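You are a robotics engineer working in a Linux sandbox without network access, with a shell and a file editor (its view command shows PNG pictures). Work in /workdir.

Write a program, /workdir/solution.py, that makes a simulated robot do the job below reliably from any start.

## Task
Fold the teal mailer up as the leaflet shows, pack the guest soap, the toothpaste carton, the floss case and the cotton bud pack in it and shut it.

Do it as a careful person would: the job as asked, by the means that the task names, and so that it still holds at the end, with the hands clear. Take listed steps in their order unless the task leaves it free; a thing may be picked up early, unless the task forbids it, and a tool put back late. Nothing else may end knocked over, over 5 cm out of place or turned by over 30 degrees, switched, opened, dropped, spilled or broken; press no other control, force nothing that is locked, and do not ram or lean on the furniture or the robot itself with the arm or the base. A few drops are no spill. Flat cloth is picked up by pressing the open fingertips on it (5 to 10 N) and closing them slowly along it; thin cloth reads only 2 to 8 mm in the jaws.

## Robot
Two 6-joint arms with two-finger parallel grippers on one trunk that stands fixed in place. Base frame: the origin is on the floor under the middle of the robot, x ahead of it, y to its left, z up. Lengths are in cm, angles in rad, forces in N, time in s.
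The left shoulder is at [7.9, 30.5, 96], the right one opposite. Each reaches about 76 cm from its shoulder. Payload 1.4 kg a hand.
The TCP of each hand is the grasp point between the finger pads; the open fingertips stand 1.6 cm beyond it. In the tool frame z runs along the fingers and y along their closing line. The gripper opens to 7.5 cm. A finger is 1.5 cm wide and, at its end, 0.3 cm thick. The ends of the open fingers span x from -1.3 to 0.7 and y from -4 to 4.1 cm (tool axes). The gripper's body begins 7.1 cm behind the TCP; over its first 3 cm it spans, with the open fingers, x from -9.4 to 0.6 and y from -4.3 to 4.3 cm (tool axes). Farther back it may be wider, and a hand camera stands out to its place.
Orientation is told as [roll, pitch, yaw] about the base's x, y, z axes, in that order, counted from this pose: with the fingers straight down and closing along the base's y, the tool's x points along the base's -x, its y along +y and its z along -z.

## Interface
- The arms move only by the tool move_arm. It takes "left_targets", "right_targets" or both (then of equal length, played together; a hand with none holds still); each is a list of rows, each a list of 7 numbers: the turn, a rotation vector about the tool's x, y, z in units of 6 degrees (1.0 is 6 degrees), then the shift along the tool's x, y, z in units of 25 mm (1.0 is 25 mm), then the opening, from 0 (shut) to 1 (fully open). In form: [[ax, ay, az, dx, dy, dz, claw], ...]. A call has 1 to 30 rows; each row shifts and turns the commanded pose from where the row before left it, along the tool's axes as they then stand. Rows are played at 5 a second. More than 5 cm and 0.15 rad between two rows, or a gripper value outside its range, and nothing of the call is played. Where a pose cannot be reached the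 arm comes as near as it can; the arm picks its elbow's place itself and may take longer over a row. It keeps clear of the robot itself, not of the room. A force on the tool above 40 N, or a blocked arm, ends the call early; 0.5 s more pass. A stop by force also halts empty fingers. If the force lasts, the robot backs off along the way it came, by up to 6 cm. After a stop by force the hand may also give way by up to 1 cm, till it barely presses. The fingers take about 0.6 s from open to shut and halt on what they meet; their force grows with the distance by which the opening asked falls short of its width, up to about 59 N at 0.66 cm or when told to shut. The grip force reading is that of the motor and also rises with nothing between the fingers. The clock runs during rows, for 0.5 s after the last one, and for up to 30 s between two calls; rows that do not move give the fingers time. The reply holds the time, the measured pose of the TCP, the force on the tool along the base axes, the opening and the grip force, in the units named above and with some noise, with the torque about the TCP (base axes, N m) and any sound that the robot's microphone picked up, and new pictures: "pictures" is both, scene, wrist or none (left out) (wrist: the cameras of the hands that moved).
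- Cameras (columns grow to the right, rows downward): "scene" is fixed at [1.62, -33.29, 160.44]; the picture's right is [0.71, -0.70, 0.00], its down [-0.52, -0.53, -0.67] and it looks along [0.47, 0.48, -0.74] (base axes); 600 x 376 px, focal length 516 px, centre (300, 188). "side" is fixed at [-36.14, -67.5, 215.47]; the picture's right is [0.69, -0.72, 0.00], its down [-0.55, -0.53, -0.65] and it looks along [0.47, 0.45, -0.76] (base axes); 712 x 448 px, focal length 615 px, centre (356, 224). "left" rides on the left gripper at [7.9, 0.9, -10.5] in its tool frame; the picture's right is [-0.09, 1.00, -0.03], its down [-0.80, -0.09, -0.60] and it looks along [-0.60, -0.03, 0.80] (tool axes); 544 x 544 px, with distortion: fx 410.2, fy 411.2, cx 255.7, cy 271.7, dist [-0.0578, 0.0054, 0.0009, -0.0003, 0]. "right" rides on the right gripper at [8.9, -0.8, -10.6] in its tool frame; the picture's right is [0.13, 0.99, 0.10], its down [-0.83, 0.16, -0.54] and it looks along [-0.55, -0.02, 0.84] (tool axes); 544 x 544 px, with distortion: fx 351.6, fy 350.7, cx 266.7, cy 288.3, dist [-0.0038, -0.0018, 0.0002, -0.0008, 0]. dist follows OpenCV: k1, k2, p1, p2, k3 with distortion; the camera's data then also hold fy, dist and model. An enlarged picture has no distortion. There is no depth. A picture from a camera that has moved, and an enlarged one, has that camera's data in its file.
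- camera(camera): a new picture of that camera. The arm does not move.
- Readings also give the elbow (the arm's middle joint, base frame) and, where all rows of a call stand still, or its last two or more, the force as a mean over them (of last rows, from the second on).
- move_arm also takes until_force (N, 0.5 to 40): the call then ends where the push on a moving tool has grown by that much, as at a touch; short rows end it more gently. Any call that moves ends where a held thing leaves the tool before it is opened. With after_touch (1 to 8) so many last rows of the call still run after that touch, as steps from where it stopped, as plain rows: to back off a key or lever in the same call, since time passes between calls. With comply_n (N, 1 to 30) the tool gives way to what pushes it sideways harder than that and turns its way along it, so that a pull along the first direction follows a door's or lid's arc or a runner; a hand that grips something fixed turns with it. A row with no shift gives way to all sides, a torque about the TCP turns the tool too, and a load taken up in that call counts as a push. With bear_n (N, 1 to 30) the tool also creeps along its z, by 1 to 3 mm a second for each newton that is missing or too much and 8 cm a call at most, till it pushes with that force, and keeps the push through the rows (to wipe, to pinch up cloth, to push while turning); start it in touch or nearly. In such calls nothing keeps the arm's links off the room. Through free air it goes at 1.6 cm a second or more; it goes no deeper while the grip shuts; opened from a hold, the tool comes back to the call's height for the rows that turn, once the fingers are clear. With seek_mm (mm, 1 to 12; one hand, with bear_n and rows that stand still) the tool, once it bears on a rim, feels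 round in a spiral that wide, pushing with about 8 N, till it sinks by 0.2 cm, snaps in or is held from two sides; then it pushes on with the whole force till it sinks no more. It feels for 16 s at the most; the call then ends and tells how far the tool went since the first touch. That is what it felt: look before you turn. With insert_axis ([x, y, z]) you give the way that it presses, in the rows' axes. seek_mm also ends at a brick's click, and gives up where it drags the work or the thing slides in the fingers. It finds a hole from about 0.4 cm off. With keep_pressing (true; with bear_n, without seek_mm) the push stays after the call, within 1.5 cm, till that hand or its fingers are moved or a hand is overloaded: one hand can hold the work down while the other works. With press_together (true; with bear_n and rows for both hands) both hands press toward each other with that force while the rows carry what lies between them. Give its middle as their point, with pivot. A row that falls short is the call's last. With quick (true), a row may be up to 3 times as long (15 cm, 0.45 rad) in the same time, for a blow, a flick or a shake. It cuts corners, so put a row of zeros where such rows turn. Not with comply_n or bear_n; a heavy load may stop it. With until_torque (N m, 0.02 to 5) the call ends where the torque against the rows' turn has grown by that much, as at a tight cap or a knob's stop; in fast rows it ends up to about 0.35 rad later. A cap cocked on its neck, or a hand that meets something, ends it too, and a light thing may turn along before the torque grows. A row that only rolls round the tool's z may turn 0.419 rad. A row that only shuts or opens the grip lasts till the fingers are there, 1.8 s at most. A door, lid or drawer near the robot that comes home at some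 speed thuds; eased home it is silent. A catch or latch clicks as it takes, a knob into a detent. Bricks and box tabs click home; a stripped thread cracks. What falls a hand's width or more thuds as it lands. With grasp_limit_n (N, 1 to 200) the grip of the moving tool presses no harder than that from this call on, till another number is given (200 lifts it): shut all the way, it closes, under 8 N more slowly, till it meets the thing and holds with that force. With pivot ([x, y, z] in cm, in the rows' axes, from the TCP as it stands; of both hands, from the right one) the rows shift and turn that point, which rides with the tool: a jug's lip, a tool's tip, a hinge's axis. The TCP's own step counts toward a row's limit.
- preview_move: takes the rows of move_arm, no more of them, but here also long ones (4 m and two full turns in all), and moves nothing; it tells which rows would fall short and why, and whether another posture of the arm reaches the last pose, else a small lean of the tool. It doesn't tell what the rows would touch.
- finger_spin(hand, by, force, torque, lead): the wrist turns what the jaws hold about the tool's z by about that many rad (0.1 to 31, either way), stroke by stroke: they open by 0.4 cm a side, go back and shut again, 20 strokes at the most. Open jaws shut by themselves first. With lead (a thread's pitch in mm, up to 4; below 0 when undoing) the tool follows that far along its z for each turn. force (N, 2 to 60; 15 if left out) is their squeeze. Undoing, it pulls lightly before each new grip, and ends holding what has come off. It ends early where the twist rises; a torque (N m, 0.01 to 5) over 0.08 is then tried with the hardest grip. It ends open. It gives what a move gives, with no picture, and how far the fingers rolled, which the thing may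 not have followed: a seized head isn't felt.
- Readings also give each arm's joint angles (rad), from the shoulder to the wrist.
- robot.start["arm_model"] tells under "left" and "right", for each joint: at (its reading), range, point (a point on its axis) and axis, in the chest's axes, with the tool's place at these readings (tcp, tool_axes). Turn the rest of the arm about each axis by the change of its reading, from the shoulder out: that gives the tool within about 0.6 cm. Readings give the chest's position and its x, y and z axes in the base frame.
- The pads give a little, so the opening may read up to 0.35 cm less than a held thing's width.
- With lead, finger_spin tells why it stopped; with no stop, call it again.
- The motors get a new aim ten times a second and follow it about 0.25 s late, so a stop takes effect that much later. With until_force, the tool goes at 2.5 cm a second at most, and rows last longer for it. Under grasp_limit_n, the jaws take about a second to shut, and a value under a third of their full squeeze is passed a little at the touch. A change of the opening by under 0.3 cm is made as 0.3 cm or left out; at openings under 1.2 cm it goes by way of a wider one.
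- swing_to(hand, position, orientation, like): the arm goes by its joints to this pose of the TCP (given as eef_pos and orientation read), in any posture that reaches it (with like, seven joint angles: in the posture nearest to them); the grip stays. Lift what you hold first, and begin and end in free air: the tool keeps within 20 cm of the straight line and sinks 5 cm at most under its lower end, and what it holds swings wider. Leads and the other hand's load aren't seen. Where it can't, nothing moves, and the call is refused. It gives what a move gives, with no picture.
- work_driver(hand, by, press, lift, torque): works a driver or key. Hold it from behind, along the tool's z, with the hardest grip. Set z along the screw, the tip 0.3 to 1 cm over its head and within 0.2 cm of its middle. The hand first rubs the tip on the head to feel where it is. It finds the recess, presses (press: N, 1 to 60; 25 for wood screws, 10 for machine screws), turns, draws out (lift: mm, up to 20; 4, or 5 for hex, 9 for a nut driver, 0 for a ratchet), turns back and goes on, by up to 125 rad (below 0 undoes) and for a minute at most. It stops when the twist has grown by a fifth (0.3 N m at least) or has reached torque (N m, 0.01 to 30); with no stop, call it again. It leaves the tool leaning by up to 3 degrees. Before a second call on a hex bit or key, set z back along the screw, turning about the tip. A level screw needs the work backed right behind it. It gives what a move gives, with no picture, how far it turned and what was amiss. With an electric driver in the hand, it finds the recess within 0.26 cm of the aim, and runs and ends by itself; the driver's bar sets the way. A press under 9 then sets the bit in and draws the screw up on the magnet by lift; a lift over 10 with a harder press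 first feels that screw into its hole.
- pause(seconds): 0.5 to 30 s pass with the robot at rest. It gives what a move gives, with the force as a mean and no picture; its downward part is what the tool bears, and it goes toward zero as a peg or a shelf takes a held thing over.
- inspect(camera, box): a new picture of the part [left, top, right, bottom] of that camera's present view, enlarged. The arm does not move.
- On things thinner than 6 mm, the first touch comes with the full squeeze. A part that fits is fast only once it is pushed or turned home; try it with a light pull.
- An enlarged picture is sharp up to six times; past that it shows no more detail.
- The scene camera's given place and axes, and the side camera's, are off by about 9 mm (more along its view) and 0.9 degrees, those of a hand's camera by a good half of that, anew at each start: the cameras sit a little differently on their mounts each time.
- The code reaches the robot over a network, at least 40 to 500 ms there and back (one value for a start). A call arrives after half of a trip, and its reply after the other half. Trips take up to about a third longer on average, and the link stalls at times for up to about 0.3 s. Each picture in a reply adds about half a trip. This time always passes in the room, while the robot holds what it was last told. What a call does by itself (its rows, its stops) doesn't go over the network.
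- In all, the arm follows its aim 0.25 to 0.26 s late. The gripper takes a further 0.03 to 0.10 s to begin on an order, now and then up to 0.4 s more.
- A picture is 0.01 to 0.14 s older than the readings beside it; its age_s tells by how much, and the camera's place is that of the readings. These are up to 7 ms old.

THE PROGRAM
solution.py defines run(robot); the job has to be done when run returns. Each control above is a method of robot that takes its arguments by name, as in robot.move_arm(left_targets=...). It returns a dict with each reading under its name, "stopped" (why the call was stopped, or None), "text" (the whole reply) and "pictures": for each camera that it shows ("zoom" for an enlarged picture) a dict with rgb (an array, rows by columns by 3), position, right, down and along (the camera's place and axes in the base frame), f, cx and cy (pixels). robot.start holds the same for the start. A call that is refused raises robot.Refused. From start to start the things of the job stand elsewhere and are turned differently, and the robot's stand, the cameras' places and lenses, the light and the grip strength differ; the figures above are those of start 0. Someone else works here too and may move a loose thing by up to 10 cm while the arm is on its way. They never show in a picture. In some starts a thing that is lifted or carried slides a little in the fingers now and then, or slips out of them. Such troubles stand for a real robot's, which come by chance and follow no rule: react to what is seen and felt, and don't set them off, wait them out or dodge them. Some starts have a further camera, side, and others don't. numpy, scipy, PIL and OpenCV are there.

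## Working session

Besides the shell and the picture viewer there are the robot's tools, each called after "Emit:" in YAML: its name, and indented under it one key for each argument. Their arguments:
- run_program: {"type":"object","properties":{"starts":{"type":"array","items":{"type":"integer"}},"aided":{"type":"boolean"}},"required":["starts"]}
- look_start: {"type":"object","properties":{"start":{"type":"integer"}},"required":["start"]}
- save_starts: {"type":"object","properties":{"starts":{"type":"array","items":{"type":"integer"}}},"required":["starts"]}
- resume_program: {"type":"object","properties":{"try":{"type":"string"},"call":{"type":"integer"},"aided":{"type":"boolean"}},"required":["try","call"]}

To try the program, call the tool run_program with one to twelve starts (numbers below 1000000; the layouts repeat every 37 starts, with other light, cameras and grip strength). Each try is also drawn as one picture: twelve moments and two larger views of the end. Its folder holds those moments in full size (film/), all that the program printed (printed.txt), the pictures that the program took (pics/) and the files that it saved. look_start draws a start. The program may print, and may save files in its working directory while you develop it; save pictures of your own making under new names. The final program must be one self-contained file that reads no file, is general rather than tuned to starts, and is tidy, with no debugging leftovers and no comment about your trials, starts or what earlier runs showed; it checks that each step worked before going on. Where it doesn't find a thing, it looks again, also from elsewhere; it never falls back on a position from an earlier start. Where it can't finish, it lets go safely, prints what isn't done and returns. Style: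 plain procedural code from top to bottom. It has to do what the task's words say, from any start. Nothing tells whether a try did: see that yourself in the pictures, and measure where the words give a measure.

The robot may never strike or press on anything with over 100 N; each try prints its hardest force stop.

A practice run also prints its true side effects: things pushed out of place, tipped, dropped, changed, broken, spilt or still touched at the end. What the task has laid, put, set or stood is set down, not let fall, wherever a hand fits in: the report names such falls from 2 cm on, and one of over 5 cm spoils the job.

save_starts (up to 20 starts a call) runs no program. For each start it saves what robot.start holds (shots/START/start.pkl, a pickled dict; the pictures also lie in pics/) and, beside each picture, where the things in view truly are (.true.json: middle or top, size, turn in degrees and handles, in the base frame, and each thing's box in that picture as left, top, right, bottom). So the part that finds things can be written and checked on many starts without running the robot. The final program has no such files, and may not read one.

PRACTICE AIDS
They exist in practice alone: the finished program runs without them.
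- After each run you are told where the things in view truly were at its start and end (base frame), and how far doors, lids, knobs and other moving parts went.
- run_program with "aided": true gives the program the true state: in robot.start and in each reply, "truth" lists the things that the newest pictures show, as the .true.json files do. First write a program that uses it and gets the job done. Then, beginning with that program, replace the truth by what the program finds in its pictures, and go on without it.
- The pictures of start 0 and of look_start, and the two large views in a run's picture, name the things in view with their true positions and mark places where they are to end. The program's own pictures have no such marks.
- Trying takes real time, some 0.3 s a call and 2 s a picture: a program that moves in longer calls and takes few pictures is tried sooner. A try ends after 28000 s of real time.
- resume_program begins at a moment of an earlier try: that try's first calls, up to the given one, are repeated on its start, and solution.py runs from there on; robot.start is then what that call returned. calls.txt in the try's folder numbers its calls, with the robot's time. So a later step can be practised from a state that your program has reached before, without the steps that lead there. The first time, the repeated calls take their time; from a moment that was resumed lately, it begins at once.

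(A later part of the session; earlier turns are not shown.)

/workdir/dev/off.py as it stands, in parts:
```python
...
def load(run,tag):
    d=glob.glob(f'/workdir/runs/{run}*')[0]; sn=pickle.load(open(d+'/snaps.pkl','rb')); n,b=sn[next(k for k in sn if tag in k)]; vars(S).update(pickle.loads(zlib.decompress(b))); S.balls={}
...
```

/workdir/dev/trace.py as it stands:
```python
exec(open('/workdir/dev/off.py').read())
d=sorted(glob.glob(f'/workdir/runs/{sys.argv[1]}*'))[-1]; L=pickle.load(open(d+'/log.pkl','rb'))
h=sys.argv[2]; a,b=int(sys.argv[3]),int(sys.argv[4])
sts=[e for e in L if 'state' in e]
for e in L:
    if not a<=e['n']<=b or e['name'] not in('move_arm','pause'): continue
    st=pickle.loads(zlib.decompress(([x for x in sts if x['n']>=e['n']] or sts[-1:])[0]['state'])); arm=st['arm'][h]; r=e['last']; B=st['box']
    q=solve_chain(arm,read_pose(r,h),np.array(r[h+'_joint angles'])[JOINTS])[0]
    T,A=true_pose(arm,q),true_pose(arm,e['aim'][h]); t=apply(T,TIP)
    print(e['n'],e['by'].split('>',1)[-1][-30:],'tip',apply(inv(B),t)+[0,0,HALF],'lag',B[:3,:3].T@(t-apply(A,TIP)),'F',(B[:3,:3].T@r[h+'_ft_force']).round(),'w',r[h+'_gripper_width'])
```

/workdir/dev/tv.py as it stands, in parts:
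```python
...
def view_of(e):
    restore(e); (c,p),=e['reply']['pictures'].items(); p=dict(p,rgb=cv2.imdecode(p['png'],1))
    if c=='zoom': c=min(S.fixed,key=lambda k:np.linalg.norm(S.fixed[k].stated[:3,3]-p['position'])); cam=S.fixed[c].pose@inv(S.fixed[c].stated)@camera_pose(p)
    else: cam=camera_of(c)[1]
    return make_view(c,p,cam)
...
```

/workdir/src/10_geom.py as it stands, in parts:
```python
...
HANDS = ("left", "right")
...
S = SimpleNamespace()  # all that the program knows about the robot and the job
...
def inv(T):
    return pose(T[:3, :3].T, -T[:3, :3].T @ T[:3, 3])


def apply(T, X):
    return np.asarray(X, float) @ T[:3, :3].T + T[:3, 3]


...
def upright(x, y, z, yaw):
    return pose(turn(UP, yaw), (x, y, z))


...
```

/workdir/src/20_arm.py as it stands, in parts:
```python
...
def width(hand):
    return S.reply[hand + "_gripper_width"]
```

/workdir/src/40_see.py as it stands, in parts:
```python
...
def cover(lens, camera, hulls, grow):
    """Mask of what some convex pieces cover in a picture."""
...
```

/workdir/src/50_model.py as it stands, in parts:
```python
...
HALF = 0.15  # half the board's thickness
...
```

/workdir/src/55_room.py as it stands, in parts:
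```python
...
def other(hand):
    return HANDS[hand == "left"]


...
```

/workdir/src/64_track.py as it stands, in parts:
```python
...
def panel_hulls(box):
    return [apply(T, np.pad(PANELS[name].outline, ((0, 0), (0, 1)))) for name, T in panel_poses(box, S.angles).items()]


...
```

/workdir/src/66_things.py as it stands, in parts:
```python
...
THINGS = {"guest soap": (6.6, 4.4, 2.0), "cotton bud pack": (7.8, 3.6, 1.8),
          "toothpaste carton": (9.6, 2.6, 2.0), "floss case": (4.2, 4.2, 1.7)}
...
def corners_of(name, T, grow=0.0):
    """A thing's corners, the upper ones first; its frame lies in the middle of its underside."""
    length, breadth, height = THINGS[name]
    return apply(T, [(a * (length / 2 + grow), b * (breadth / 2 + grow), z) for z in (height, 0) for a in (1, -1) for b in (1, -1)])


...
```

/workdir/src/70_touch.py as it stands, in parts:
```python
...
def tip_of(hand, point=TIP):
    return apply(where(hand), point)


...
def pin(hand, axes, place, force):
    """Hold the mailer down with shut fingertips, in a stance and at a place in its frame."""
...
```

View /workdir/m.png

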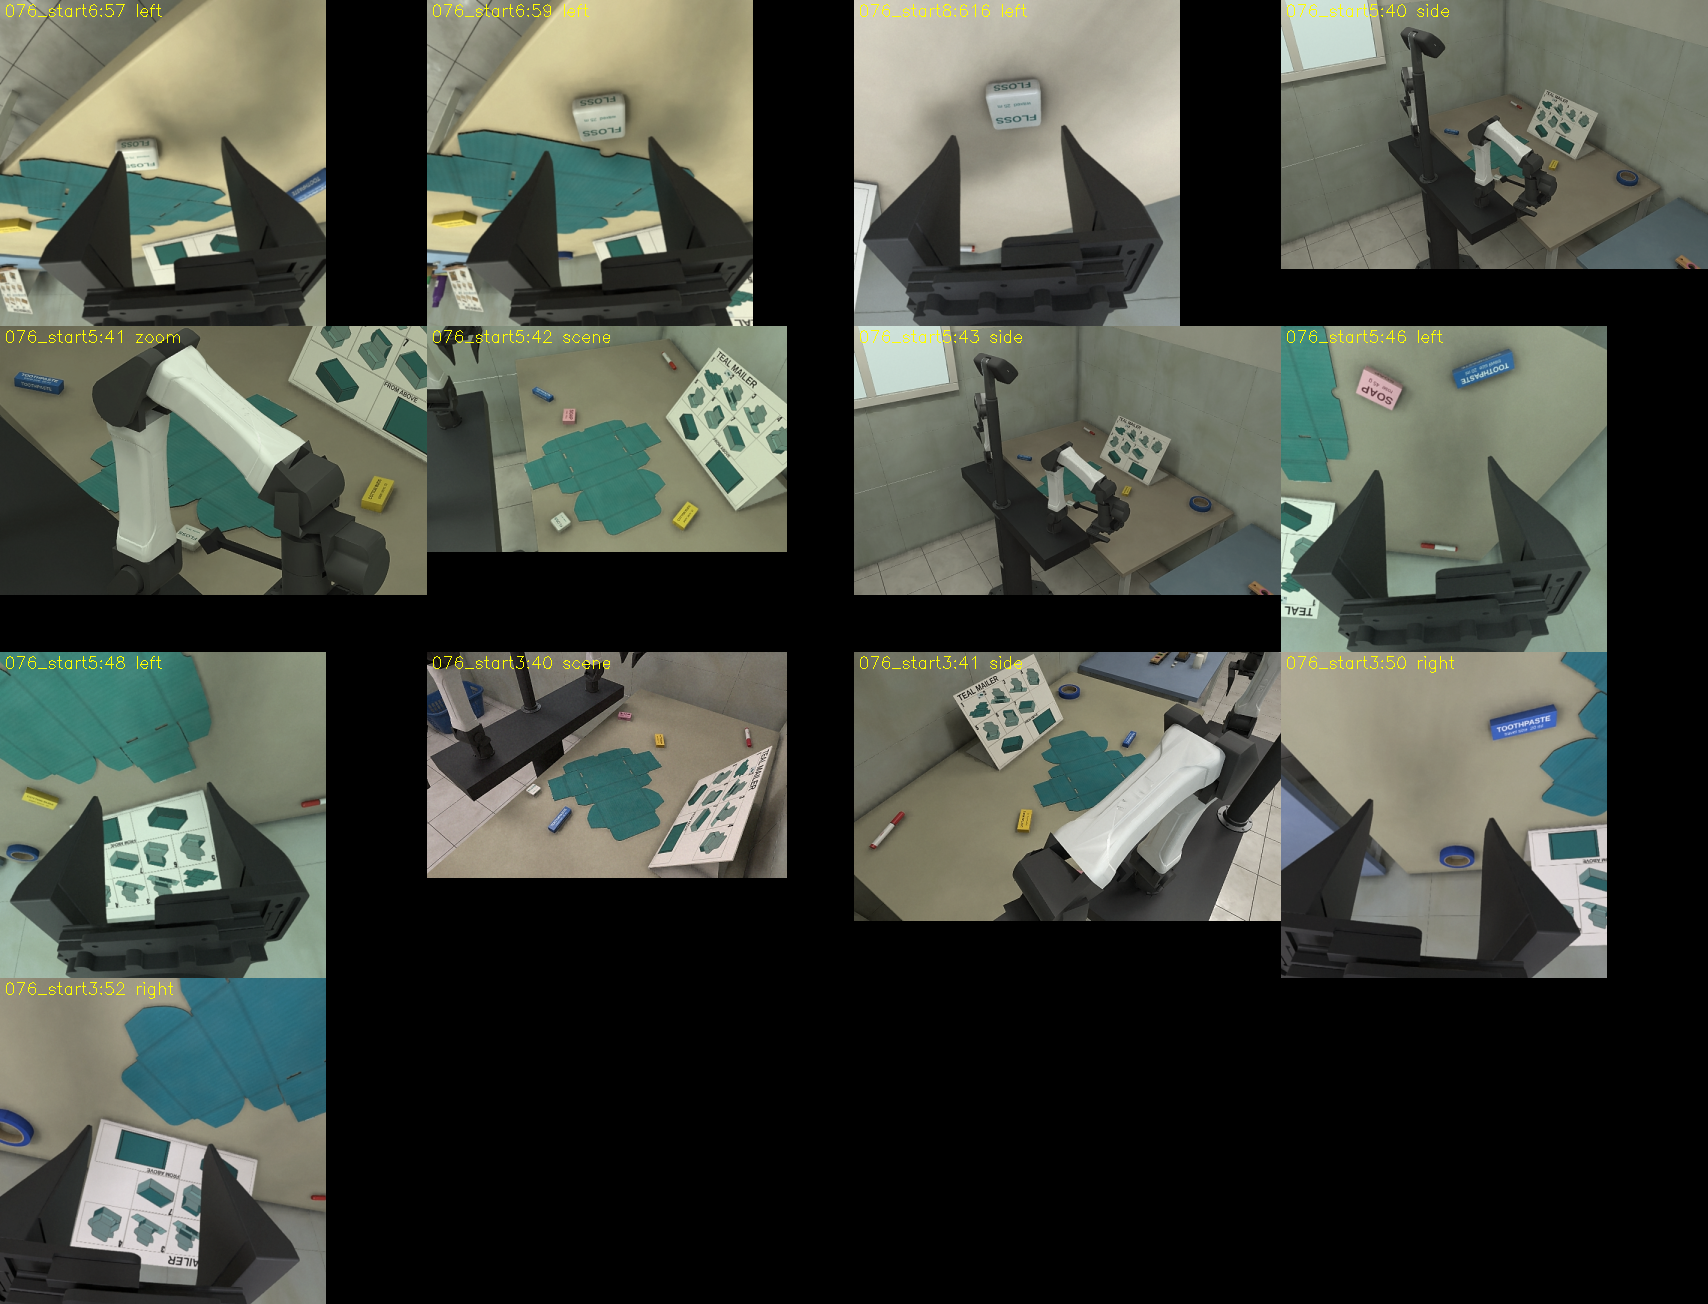

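```bash
cd /workdir && cat > dev/cs.py <<'E'
"""colour statistics of things in saved starts and logs"""
exec(open('/workdir/dev/tv.py').read().split("if __name")[0])
def true_things(e):
    out={}
    for x in e['reply'].get('truth') or []:
        if x['name'] in THINGS and not x.get('tilt'):
            c=np.array(x['centre'])+S.gauge; out[x['name']]=upright(c[0],c[1],c[2]-THINGS[x['name']][2]/2,x['yaw']+90*(x['size'][1]>x['size'][0]))
    return out
if __name__=='__main__':
  rows=[]
  for d in sorted(glob.glob('/workdir/runs/07[36]_*')):
    L=pickle.load(open(d+'/log.pkl','rb')); s=int(d.split('start')[1]); cnt=0
    for e in L:
        if 'state' not in e or not ('find_things' in e['by'] or 'sight_thing' in e['by']): continue
        cnt+='find_things' in e['by']
        if cnt>16 and 'find_things' in e['by']: continue
        v=view_of(e); F=np.dstack([v.red,v.blue,v.light]); tone=S.table_tone.get(v.name)
        regions={n:cover(v.lens,v.camera,[corners_of(n,T,-0.5)[:4]],0) for n,T in true_things(e).items()}
        if not S.latched: regions['teal']=cover(v.lens,v.camera,panel_hulls(S.box),0)
        for n,m in regions.items():
            m=m&(v.blocked==0)
            if m.sum()>25: rows.append((s,v.name,n,e['n'],'sight' if 'find_things' not in e['by'] else 'find',np.median(F[m],0),tone))
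        if v.name in HANDS: rows.append((s,v.name,'grey',e['n'],'',np.median(F[470:520,200:330].reshape(-1,3),0),tone))
  pickle.dump(rows,open('/tmp/cs.pkl','wb'))
E
python3 dev/cs.py; cat > /tmp/p.py <<'E'
import pickle,numpy as np,cv2
rows=pickle.load(open('/tmp/cs.pkl','rb'))
col={'guest soap':(200,100,255),'cotton bud pack':(0,200,220),'toothpaste carton':(255,0,0),'floss case':(0,0,255),'teal':(128,160,0),'grey':(0,0,0)}
ims=[]
for mode in (0,1):
    im=np.full((600,600,3),255,np.uint8); P=(lambda r,b:(int(430+r*200),int(300-b*200))) if mode==0 else (lambda r,b:(int(300+r*800),int(500-b*800)))
    for t in np.arange(-2,2,0.5 if mode==0 else 0.1):
        cv2.line(im,P(t,-2),P(t,2),(220,)*3); cv2.line(im,P(-3,t),P(2,t),(220,)*3); cv2.putText(im,f'{t:.1f}',P(t,0),0,.35,(0,0,0)); cv2.putText(im,f'{t:.1f}',P(0,t),0,.35,(0,0,0))
    for s,c,n,k,w,f,tone in rows: cv2.circle(im,P(f[0],f[1]),2,col[n],-1 if w!='sight' else 1)
    ims.append(im)
cv2.imwrite('/workdir/m.png',np.hstack(ims))
np.set_printoptions(precision=2,suppress=True,linewidth=200)
for s in sorted({r[0] for r in rows}):
    f=lambda n,c=None:np.median([r[5] for r in rows if r[0]==s and r[2]==n and (c is None or r[4]==c)] or [[9,9,9]],0)
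    print(s,'teal',f('teal'),'paste',f('toothpaste carton'),'floss',f('floss case','find'),f('floss case','sight'),'soap',f('guest soap'))
E
python3 /tmp/p.py
```

```text
0 teal [-0.73  0.13 -0.17] paste [-0.34  0.49 -0.2 ] floss [-0.06  0.16  0.29] [-0.05  0.15  0.24] soap [ 0.27  0.26 -0.16]
1 teal [-0.72  0.14 -0.34] paste [-0.31  0.5  -0.32] floss [-0.05  0.22  0.13] [-0.04  0.18  0.11] soap [ 0.31  0.27 -0.37]
2 teal [-0.67  0.2  -0.37] paste [-0.37  0.5  -0.35] floss [-0.08  0.18  0.28] [-0.07  0.18  0.05] soap [ 0.23  0.26 -0.07]
3 teal [-0.74  0.23 -0.3 ] paste [-0.28  0.55 -0.18] floss [-0.04  0.14  0.37] [9. 9. 9.] soap [ 0.3   0.25 -0.16]
4 teal [-0.79  0.24 -0.18] paste [-0.33  0.54 -0.36] floss [-0.05  0.18  0.39] [-0.05  0.18  0.36] soap [ 0.3   0.29 -0.05]
5 teal [-0.64  0.07 -0.11] paste [-0.33  0.37 -0.15] floss [-0.06  0.09  0.35] [9. 9. 9.] soap [0.24 0.18 0.07]
6 teal [-0.68  0.21 -0.44] paste [-0.32  0.54 -0.36] floss [-0.09  0.17  0.11] [-0.07  0.15  0.09] soap [ 0.22  0.25 -0.19]
7 teal [-0.64  0.22 -0.37] paste [-0.32  0.59 -0.42] floss [-0.05  0.18  0.37] [-0.04  0.18  0.17] soap [ 0.23  0.23 -0.23]
8 teal [-0.82  0.13 -0.37] paste [-0.32  0.52 -0.43] floss [-0.08  0.08  0.1 ] [-0.07  0.08 -0.02] soap [ 0.25  0.19 -0.23]
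9 teal [-0.73  0.1  -0.17] paste [-0.37  0.43 -0.23] floss [-0.1   0.09  0.31] [-0.1   0.08  0.27] soap [ 0.18  0.17 -0.08]
10 teal [-0.7   0.19 -0.34] paste [-0.4   0.49 -0.24] floss [-0.06  0.11  0.31] [-0.05  0.1   0.22] soap [ 0.28  0.24 -0.12]
11 teal [-0.68  0.18 -0.28] paste [-0.27  0.48 -0.21] floss [-0.06  0.14  0.32] [-0.06  0.14  0.17] soap [ 0.25  0.25 -0.13]
12 teal [-0.64  0.22 -0.42] paste [-0.26  0.52 -0.27] floss [-0.04  0.17  0.21] [-0.03  0.17  0.12] soap [ 0.29  0.29 -0.22]
13 teal [-0.66  0.16 -0.25] paste [-0.33  0.42 -0.14] floss [-0.09  0.08  0.39] [-0.08  0.08  0.22] soap [ 0.24  0.2  -0.11]
14 teal [-0.73  0.09 -0.13] paste [-0.36  0.42 -0.2 ] floss [-0.11  0.09  0.51] [-0.1   0.09  0.32] soap [ 0.22  0.16 -0.02]
16 teal [-0.65  0.1  -0.24] paste [-0.27  0.46 -0.32] floss [-0.04  0.12  0.29] [-0.05  0.11  0.1 ] soap [ 0.26  0.24 -0.05]
```

View /workdir/m.png

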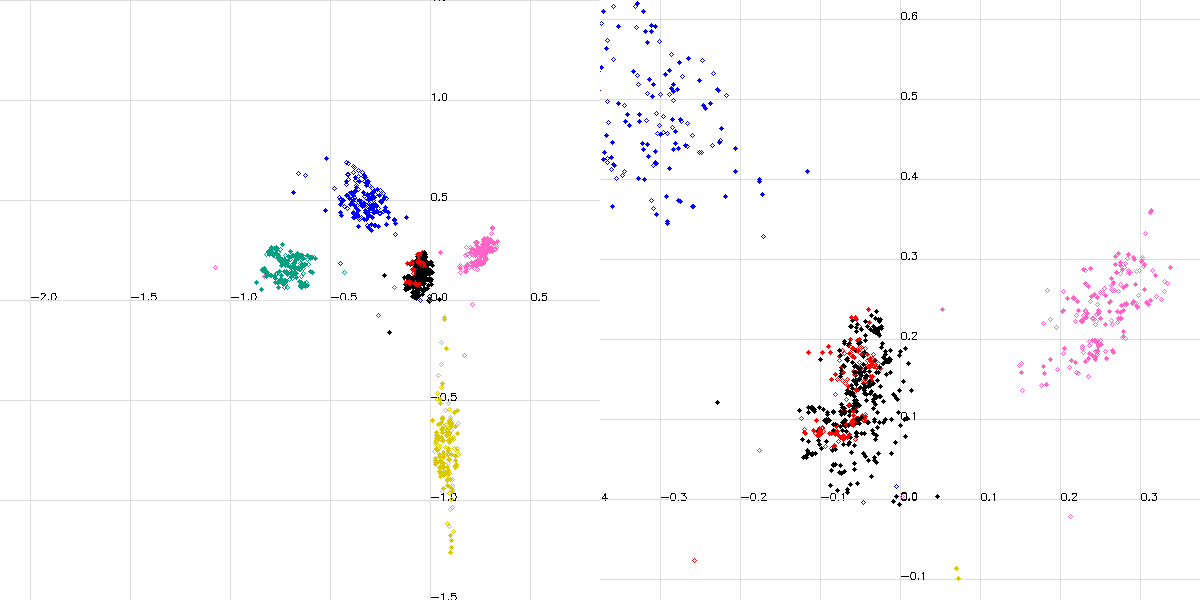

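```bash
cd /workdir && python3 dev/trace.py 076_start9 left 68 71; grep -A3 "soap aside#1" runs/076_start10/log.txt | cut -c1-150; for s in 10 0; do echo --- $s; sed -n '/lift the left side#1/,/pack the guest soap#1/p' runs/076_start$s/log.txt | grep -v FAILED | cut -c1-215 | head -34; done
```

```text
68 set_aside>drag>reach>travel tip [29.41 10.54  6.63] lag [-0.03  0.33  0.34] F [-3.  3.  1.] w 0.0
69 set_aside>drag>reach>go tip [31.05  9.11  4.29] lag [0.14 0.17 0.28] F [-4.  3.  2.] w 0.0
70 set_aside>drag>go tip [24.51 13.99  0.45] lag [ 2.04 -1.24  1.67] F [ 2. -1.  4.] w 0.0
71 set_aside>drag>withdraw>go tip [21.48 16.8   5.76] lag [ 0.2   0.04 -0.25] F [ 1. -2. -0.] w 0.0
== set the guest soap aside#1: call 205 t=470.0
   sight[213] False soap 57.4,36.7,-77 err -0.1,0.5,0
== set the guest soap aside#2: call 213 t=493.2
   sight[215] True soap 57.2,36.4,-76 err -0.3,0.2,1
--- 10
== lift the left side#1: call 547 t=1261.2
   prise 47
   look[565-567] siscle q0.58 at 41.5,0.5,-90 moved -0.1,0.0,-0 err 0.1,0.2,0 
== lock the left side#1: call 567 t=1291.4
   look[575-577] siscle q0.55 at 41.6,0.4,-90 moved 0.1,0.1,-0 err 0.2,0.1,0 back=85/85
   look[592-594] lesi q0.52 at 41.8,0.1,-90 moved 0.2,0.2,0 err 0.4,-0.1,0 Louter=90 Lrim=67 Linner=120/102
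  ~~ 597 click, click
== lift the right side#1: call 599 t=1366.4
   look[606-607] scsi q0.53 at 41.4,0.3,-90 moved -0.2,-0.3,-1 err 0.0,-0.2,1 
   prise 47
   look[623-625] risisc q0.50 at 41.3,0.4,-90 moved -0.1,-0.1,0 err -0.1,-0.1,1 
== lock the right side#1: call 625 t=1413.9
  !! 634 stopped in row 1 (left hand): the force on the tool passed its limit at 40 N (the readings are from after the stop); the commanded pose is now the measured one []
   look[644-645] scsi q0.30 at 40.6,1.9,-97 moved -1.5,-0.7,-7 err -0.1,0.1,1 lid=-18 flap=70 RfrontE=71 RbackE=72 Rinner=59
== lock the right side#2: call 645 t=1461.3
   look[650-653] scsiri q0.23 at 40.8,2.1,-98 moved -0.2,0.1,-1 err 0.1,0.1,0 RfrontE=70/89
  !! 661 stopped in row 6 (right hand): the force on the tool passed its limit at 43 N (the readings are from after the stop); the commanded pose is now the measured one []
   look[671-672] scsi q0.30 at 40.7,2.6,-97 moved -0.5,-0.1,1 err -0.1,0.3,0 lid=-17 flap=70 RfrontE=70 RbackE=72 Rinner=59
== lock the right side#3: call 672 t=1532.5
   look[677-680] siscri q0.23 at 40.9,2.8,-98 moved -0.2,0.2,-1 err 0.1,0.2,0 RfrontE=70/92
  !! 689 stopped in row 8 (right hand): the force on the tool passed its limit at 41 N (the readings are from after the stop); the commanded pose is now the measured one []
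   look[699-700] scsi q0.30 at 41.1,3.2,-97 moved -0.4,0.1,1 err -0.0,0.3,0 lid=-18 flap=70 RfrontE=73 RbackE=73 Rinner=59
== lock the right side#4: call 700 t=1603.4
   look[705-708] siscri q0.23 at 41.2,3.4,-98 moved -0.3,0.1,-1 err 0.1,0.1,0 RfrontE=73/92
  !! 717 stopped in row 8 (right hand): the force on the tool passed its limit at 41 N (the readings are from after the stop); the commanded pose is now the measured one []
   look[727-728] scsi q0.30 at 41.4,3.9,-97 moved -0.4,0.1,1 err -0.0,0.3,1 lid=-18 flap=71 RfrontE=72 RbackE=74 Rinner=59
--- 0
== lift the left side#1: call 422 t=952.0
   prise 42
   look[439-441] siscle q0.60 at 42.0,0.7,-86 moved -0.1,0.0,-0 err 0.1,0.0,0 RfrontE=95/90 Linner=10/10
== lock the left side#1: call 441 t=979.4
   look[449-451] siscle q0.54 at 42.0,0.6,-86 moved 0.1,-0.0,-0 err 0.1,-0.0,0 back=85/86 RfrontE=95/90 Linner=11
   look[459-461] scsile q0.55 at 42.0,0.6,-86 moved 0.0,0.0,0 err 0.1,-0.0,0 front=87/88 RfrontE=95/90 Linner=11
   look[469-471] siscle q0.55 at 42.1,0.6,-86 moved -0.0,0.0,-0 err 0.2,0.1,-0 back=85/86 RfrontE=95/90 Linner=11
  ~~ 482 click, click
   look[486-489] siscle q0.45 at 42.3,0.4,-87 moved 0.2,0.2,-0 err 0.3,-0.0,0 RfrontE=95/90 RbackE=90/93 Louter=91 Lrim=62 Linner=116/99
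== lift the right side#1: call 494 t=1077.0
   look[501-502] scsi q0.46 at 41.8,0.5,-87 moved -0.1,-0.5,-0 err -0.0,0.0,-0 
   prise 43
   look[519-521] scrisi q0.44 at 41.9,0.3,-87 moved 0.2,0.1,-0 err 0.1,-0.2,-0 
== lock the right side#1: call 521 t=1124.0
  !! 529 stopped in row 1 (left hand): the force on the tool passed its limit at 40 N (the readings are from after the stop); the commanded pose is now the measured one []
   look[539-540] sisc q0.33 at 42.1,1.3,-88 moved -1.0,0.2,-1 err 0.1,0.0,0 lid=-20 flap=64 RfrontE=83 RbackE=104 Rinner=74
== lock the right side#2: call 540 t=1166.0
   look[545-546] scsi q0.26 at 42.0,1.4,-88 moved -0.2,-0.0,-0 err 0.1,0.0,1 Rinner=74/100
  ~~ 551 click, click
   look[558-560] risi q0.45 at 42.4,1.3,-88 moved 0.1,0.4,-0 err 0.4,-0.2,1 Router=96 Rrim=134 Rinner=49/98
== pack the guest soap#1: call 565 t=1226.3
```

```bash
cd /workdir && cat > dev/rs.py <<'E'
"""rs.py RUNGLOB: squeeze statistics"""
exec(open('/workdir/dev/off.py').read())
for d in sorted(glob.glob(f'/workdir/runs/{sys.argv[1]}*')):
    L=pickle.load(open(d+'/log.pkl','rb')); out=[]; cur=None
    for e in L:
        if 'state' in e: st=e['state']
        if e['by'].endswith('roll_side>go'):
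            if cur is None:
                vars(S).update(pickle.loads(zlib.decompress(st))); cur=[]; out.append(cur); p=S.pin.hand; h=other(p); cur.append(h[0]); k=0
            S.reply=e['last']; k+=1; r=S.reply
            if r[h+'_gripper_width']<3.5:
                t=apply(inv(S.box),tip_of(h)); cur.append(f"w{width(h):.1f} z{t[2]+HALF:.1f} F{np.linalg.norm(r[h+'_ft_force']):.0f} P{np.linalg.norm(r[p+'_ft_force']):.0f}"+'*'*str(e['reply'].get('heard')).count('click')+'!'*bool(r['stopped']))
        else:
            if out and e['reply'].get('heard'): out[-1].append(e['by'].split('>')[-2]+'*')
            cur=None
    for o in out: print(d.split('start')[1],' | '.join(o))
E
python3 dev/rs.py 076; python3 dev/trace.py 076_start10 left 626 634 | cut -c1-150;  python3 dev/trace.py 076_start10 right 629 634 | cut -c1-150
```

```text
0 l | w3.5 z2.1 F3 P15 | w2.7 z1.9 F8 P14 | w2.4 z1.9 F9 P15 | w0.9 z1.9 F6 P14 | w0.9 z1.9 F4 P15 | w0.9 z1.7 F9 P15**
0 r | w3.4 z2.1 F1 P17 | w2.7 z1.9 F8 P14 | w2.3 z1.9 F11 P15 | w1.0 z2.1 F2 P1!
0 r | w1.9 z1.3 F2 P15** | w0.9 z1.2 F3 P14 | w0.9 z1.3 F2 P15 | w0.9 z1.1 F7 P14
1 l | w2.7 z1.8 F5 P14 | w2.2 z1.8 F6 P15 | w0.9 z1.8 F7 P15 | w0.9 z1.7 F4 P14 | w0.9 z1.5 F9 P15**
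1 r | w2.7 z1.6 F4 P15 | w2.0 z1.7 F4 P16 | w0.9 z1.6 F4 P18 | w0.9 z1.6 F3 P17 | w0.9 z1.3 F9 P16**
10 l | w2.5 z1.8 F4 P14 | w2.2 z1.8 F5 P14 | w0.9 z1.8 F8 P13 | w0.9 z1.8 F3 P13 | w0.9 z1.6 F8 P14 | press_rim*
10 r | w2.5 z2.4 F3 P15 | w2.4 z2.4 F8 P15 | w1.9 z2.4 F10 P15 | w0.8 z2.5 F3 P0!
10 r | w0.0 z6.2 F33 P16 | w0.0 z6.2 F32 P15 | w0.0 z6.8 F2 P1!
10 r | w2.0 z6.2 F34 P15 | w0.0 z6.2 F30 P15 | w0.0 z6.2 F31 P15 | w0.3 z6.8 F6 P1!
10 r | w1.4 z6.4 F34 P16 | w0.0 z6.4 F31 P16 | w0.0 z6.3 F32 P14 | w0.0 z6.9 F4 P0!
11 l | w3.4 z2.0 F2 P16 | w2.7 z1.7 F8 P16 | w2.0 z1.8 F5 P17 | w0.9 z1.8 F4 P19 | w0.9 z1.7 F3 P18 | w0.9 z1.5 F8 P17**
11 r | w2.7 z1.8 F4 P15 | w2.3 z1.8 F11 P14 | w0.9 z1.8 F4 P16 | w0.9 z1.8 F3 P17 | w0.9 z1.6 F8 P15**
14 l | w3.5 z2.0 F1 P15 | w2.8 z1.8 F5 P13 | w2.2 z1.8 F8 P13 | w0.9 z1.8 F5 P12 | w0.9 z1.8 F4 P13 | w0.9 z1.6 F7 P13**
14 r | w3.5 z2.1 F3 P17 | w2.7 z1.9 F6 P15 | w2.4 z1.8 F9 P15 | w0.9 z1.9 F4 P18 | w0.9 z1.8 F3 P18 | w0.9 z1.6 F8 P17**
16 l | w2.7 z1.9 F7 P13 | w2.3 z1.9 F12 P14 | w0.9 z2.0 F5 P14 | w0.9 z1.9 F4 P14 | w0.9 z1.6 F9 P13**
16 r | w3.5 z2.2 F2 P15 | w2.7 z1.9 F7 P15 | w2.4 z1.9 F5 P16 | w0.9 z1.9 F5 P14 | w0.9 z1.9 F4 P16 | w0.9 z1.6 F8 P14**
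4 l | w2.8 z1.8 F6 P17 | w2.2 z1.8 F8 P18 | w0.9 z1.8 F9 P18 | w0.9 z1.8 F4 P18 | w0.9 z1.6 F9 P17**
4 r | w2.6 z1.8 F7 P14 | w2.3 z1.8 F11 P15 | w0.9 z1.8 F6 P11 | w0.9 z1.8 F4 P13 | w0.9 z1.6 F9 P13**
8 l | w2.7 z1.6 F5 P16 | w1.8 z1.6 F6 P14 | w0.9 z1.6 F5 P16 | w0.9 z1.6 F3 P16 | w0.9 z1.3 F6 P15 | press_rim*
8 r | w2.7 z1.8 F4 P15 | w2.2 z1.8 F7 P15 | w0.9 z1.8 F5 P16 | w0.9 z1.7 F3 P14 | w0.9 z1.4 F10 P13**
626 l_side>slip_under>reach>travel tip [-5.44  0.54  0.49] lag [3.76 6.19 5.18] F [-2. -2. 16.] w 0.0
627 roll_side>slip_under>reach>go tip [-5.45  0.55  0.49] lag [3.75 6.2  5.18] F [ 1. -1. 15.] w 0.0
628 roll_side>slip_under>go tip [-5.45  0.55  0.49] lag [3.75 6.2  5.18] F [-0. -1. 16.] w 0.0
629 roll_side>go tip [-5.45  0.55  0.49] lag [3.75 6.2  5.18] F [-1. -2. 15.] w 0.0
630 roll_side>go tip [-5.45  0.55  0.49] lag [3.75 6.2  5.18] F [ 0. -1. 16.] w 0.0
631 roll_side>go tip [-5.46  0.56  0.49] lag [3.74 6.21 5.18] F [ 0. -1. 15.] w 0.0
632 roll_side>go tip [-5.46  0.56  0.49] lag [3.74 6.21 5.18] F [-1.  1. 15.] w 0.0
633 roll_side>go tip [-5.49  0.58  0.49] lag [3.72 6.22 5.18] F [-0.  0. 15.] w 0.0
634 roll_side>go tip [-4.87  1.06  1.08] lag [4.33 6.7  5.77] F [-0.  0.  0.] w 0.0
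629 roll_side>go tip [ 9.51 -0.67  7.47] lag [-0.12  0.68  1.49] F [2. 2. 3.] w 4.82
630 roll_side>go tip [8.74 0.31 2.58] lag [0.06 0.08 1.08] F [-0. -1.  2.] w 3.7
631 roll_side>go tip [9.38 0.49 2.38] lag [0.3  0.09 1.18] F [ 1. -1.  3.] w 2.47
632 roll_side>go tip [9.34 0.45 2.36] lag [0.1  0.05 1.16] F [ 3. -3.  7.] w 2.35
633 roll_side>go tip [9.46 0.42 2.39] lag [0.16 0.03 1.19] F [ 5. -4.  7.] w 1.87
634 roll_side>go tip [9.81 0.52 2.48] lag [0.27 0.12 1.28] F [ 0. -0.  2.] w 0.84
```

```bash
cd /workdir && sed -n '/crease the flap#1/,/raise the lid#1/p' runs/076_start14/log.txt | cut -c1-200; sed -n '/right wing#1/,/left wing#1/p' runs/076_start11/log.txt | cut -c1-160; for s in 0 1 4 11 14 16; do echo -n "$s: "; sed -n '/tuck the flap in#1/,$p' runs/076_start$s/log.txt | grep -oE "(flap|lid)=[0-9/]+" | tr '\n' ' ' | sed 's/flap=/f/g; s/lid=/l/g'; echo; done; grep -h "prise" runs/076*/log.txt | tr -d ' a-z' | tr '\n' ' '; echo; grep -h -E "FAILED|!!" runs/076_start{0,1,4,8,11,14,16}/log.txt | cut -c1-130
```

```text
== crease the flap#1: call 195 t=445.4
   look[202-203] sisc q0.65 at 41.3,-8.8,-3 moved -0.0,0.2,0 err -0.0,-0.0,-0 
   prise 121
   look[223-225] siscle q0.34 at 41.3,-8.7,-3 moved -0.0,0.1,0 err -0.0,0.1,-0 front=13 flap=47/8
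   pressed to 140 r 3.9
   look[234-237] lesisc q0.65 at 41.4,-8.8,-3 moved 0.1,-0.1,-0 err 0.0,0.0,-0 flap=9/8
== crease the flap#2: call 237 t=525.4
   pressed to 133 r 4.1
   look[246-249] lesisc q0.63 at 41.4,-8.8,-3 moved 0.0,-0.0,-0 err 0.1,0.0,-0 flap=76/76
== raise the lid#1: call 249 t=551.9
== fold the right wing#1: call 612 t=1218.7
   look[618-619] scsi q0.41 at 41.9,0.3,-89 moved -0.3,0.9,1 err 0.1,0.2,0 
   look[626-628] risisc q0.39 at 42.0,0.6,-89 moved -0.2,0.1,-0 err 0.2,0.5,-0 Rwing=71/93
== fold the right wing#2: call 628 t=1250.2
   look[638-639] scsi q0.41 at 41.7,-0.1,-89 moved 0.1,0.7,1 err 0.1,0.3,1 
   look[646-648] risisc q0.38 at 41.7,0.1,-89 moved -0.2,0.1,-0 err 0.2,0.5,1 Rwing=102/103
== fold the left wing#1: call 648 t=1294.3
0: l51 f86 l56 f110 l60 f116 l69 f114 l71 f102 l68 f94 l85 l84/85 f89/94 l91/91 f86/88 
1: f74 l50 f85 l56 f108 l59 f114 l70 f110 l73 f102 l70 f94 l85 l91/84 f85/95 l90/91 f86/88 
4: l50 f87 l54 f110 l60 f116 l70 f114 l71 f102 l70 f93 l86 l85/86 f87/94 l90/91 f86/88 
11: l53 f86 l56 f111 l59 f114 l68 f113 l72 f102 l69 f94 l86 l88/86 f85/94 l92/91 f85/88 
14: l50 f84 l54 f107 l60 f114 l70 f111 l71 f102 l69 f95 l84 l90/84 f87/95 l90/91 f86/88 
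16: l51 f85 l55 f108 l60 f113 l71 f113 l70 f103 l68 f95 l85 l83/84 f90/95 l91/91 f86/88 
29 30 42 43 33 36 48 49 19 31 34 47 47 26 30 33 47 49 22 30 121 48 45 28 26 48 43 33 31 50 46 27 32 45 44 
  !! 529 stopped in row 1 (left hand): the force on the tool passed its limit at 40 N (the readings are from after the stop); the 
  FAILED 529 Failed('a move was cut short: stopped in row 1 (left hand): the force on the tool passed its limit at 40 N (the readi
  !! 555 stopped in row 8 (right hand): the held thing left the tool; the commanded pose is now the measured one []
  FAILED 555 Failed('a move was cut short: stopped in row 8 (right hand): the held thing left the tool; the commanded pose is now 
  FAILED 632 Failed('the floss case is not to be seen') ['pack:2061', 'put_in:2046', 'sight_thing:2309', 'sight_thing:1516', 'find
  !! 552 stopped in row 8 (right hand): the held thing left the tool; the commanded pose is now the measured one []
  FAILED 552 Failed('a move was cut short: stopped in row 8 (right hand): the held thing left the tool; the commanded pose is now 
  !! 525 stopped in row 5 (right hand): the held thing left the tool; the commanded pose is now the measured one []
  FAILED 525 Failed('a move was cut short: stopped in row 5 (right hand): the held thing left the tool; the commanded pose is now 
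```

```bash
cd /workdir && for s in 1 4 8 16; do echo --- $s; grep -B1 -A7 -E "FAILED" runs/076_start$s/log.txt | sed -E 's/a move was cut.*one.\)//; s/; the commanded.*//' | cut -c1-175 | grep -v " look\[" | head -9; done
```

```text
--- 1
  !! 555 stopped in row 8 (right hand): the held thing left the tool
  FAILED 555 Failed(' ['pack:2061', 'put_in:2041', 'bring:1557', 'go:300', 'follow:296', 'play:267']
   sight[571] False case 42.2,-19.7,88 err -0.6,-0.3,-0
== pack the floss case#2: call 571 t=1205.8
   sight[577] True case 42.2,-19.8,0 err -0.6,-0.4,2
  FAILED 632 Failed('the floss case is not to be seen') ['pack:2061', 'put_in:2046', 'sight_thing:2309', 'sight_thing:1516', 'find_things:2312', 'find_things:1304']
== pack the cotton bud pack#1: call 642 t=1318.7
   sight[648] True bud 35.4,47.4,-17 err 0.4,0.3,0
   sight[662] True bud 46.0,-4.1,-87 err 0.3,-0.2,-0
--- 4
--- 8
  !! 552 stopped in row 8 (right hand): the held thing left the tool
  FAILED 552 Failed(' ['pack:2061', 'put_in:2040', 'carry_to:1567', 'bring:1557', 'go:300', 'follow:296', 'play:267']
   sight[568] False soap 42.0,-38.1,12 err 0.1,-0.4,-1
== pack the guest soap#2: call 568 t=1109.8
   sight[574] True soap 42.2,-38.1,13 err 0.3,-0.4,-0
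   sight[589] True soap 44.7,5.0,90 err 0.5,0.1,-3
--- 16
  !! 525 stopped in row 5 (right hand): the held thing left the tool
  FAILED 525 Failed(' ['pack:2061', 'put_in:2040', 'carry_to:1566', 'bring:1557', 'go:300', 'follow:296', 'play:267']
   sight[541] True soap 55.4,-40.7,-1 err 0.2,-0.4,-1
== pack the guest soap#2: call 541 t=1180.1
   sight[547] True soap 55.4,-40.9,0 err 0.2,-0.6,-0
   sight[562] True soap 44.9,4.8,90 err 0.5,0.0,-3
```

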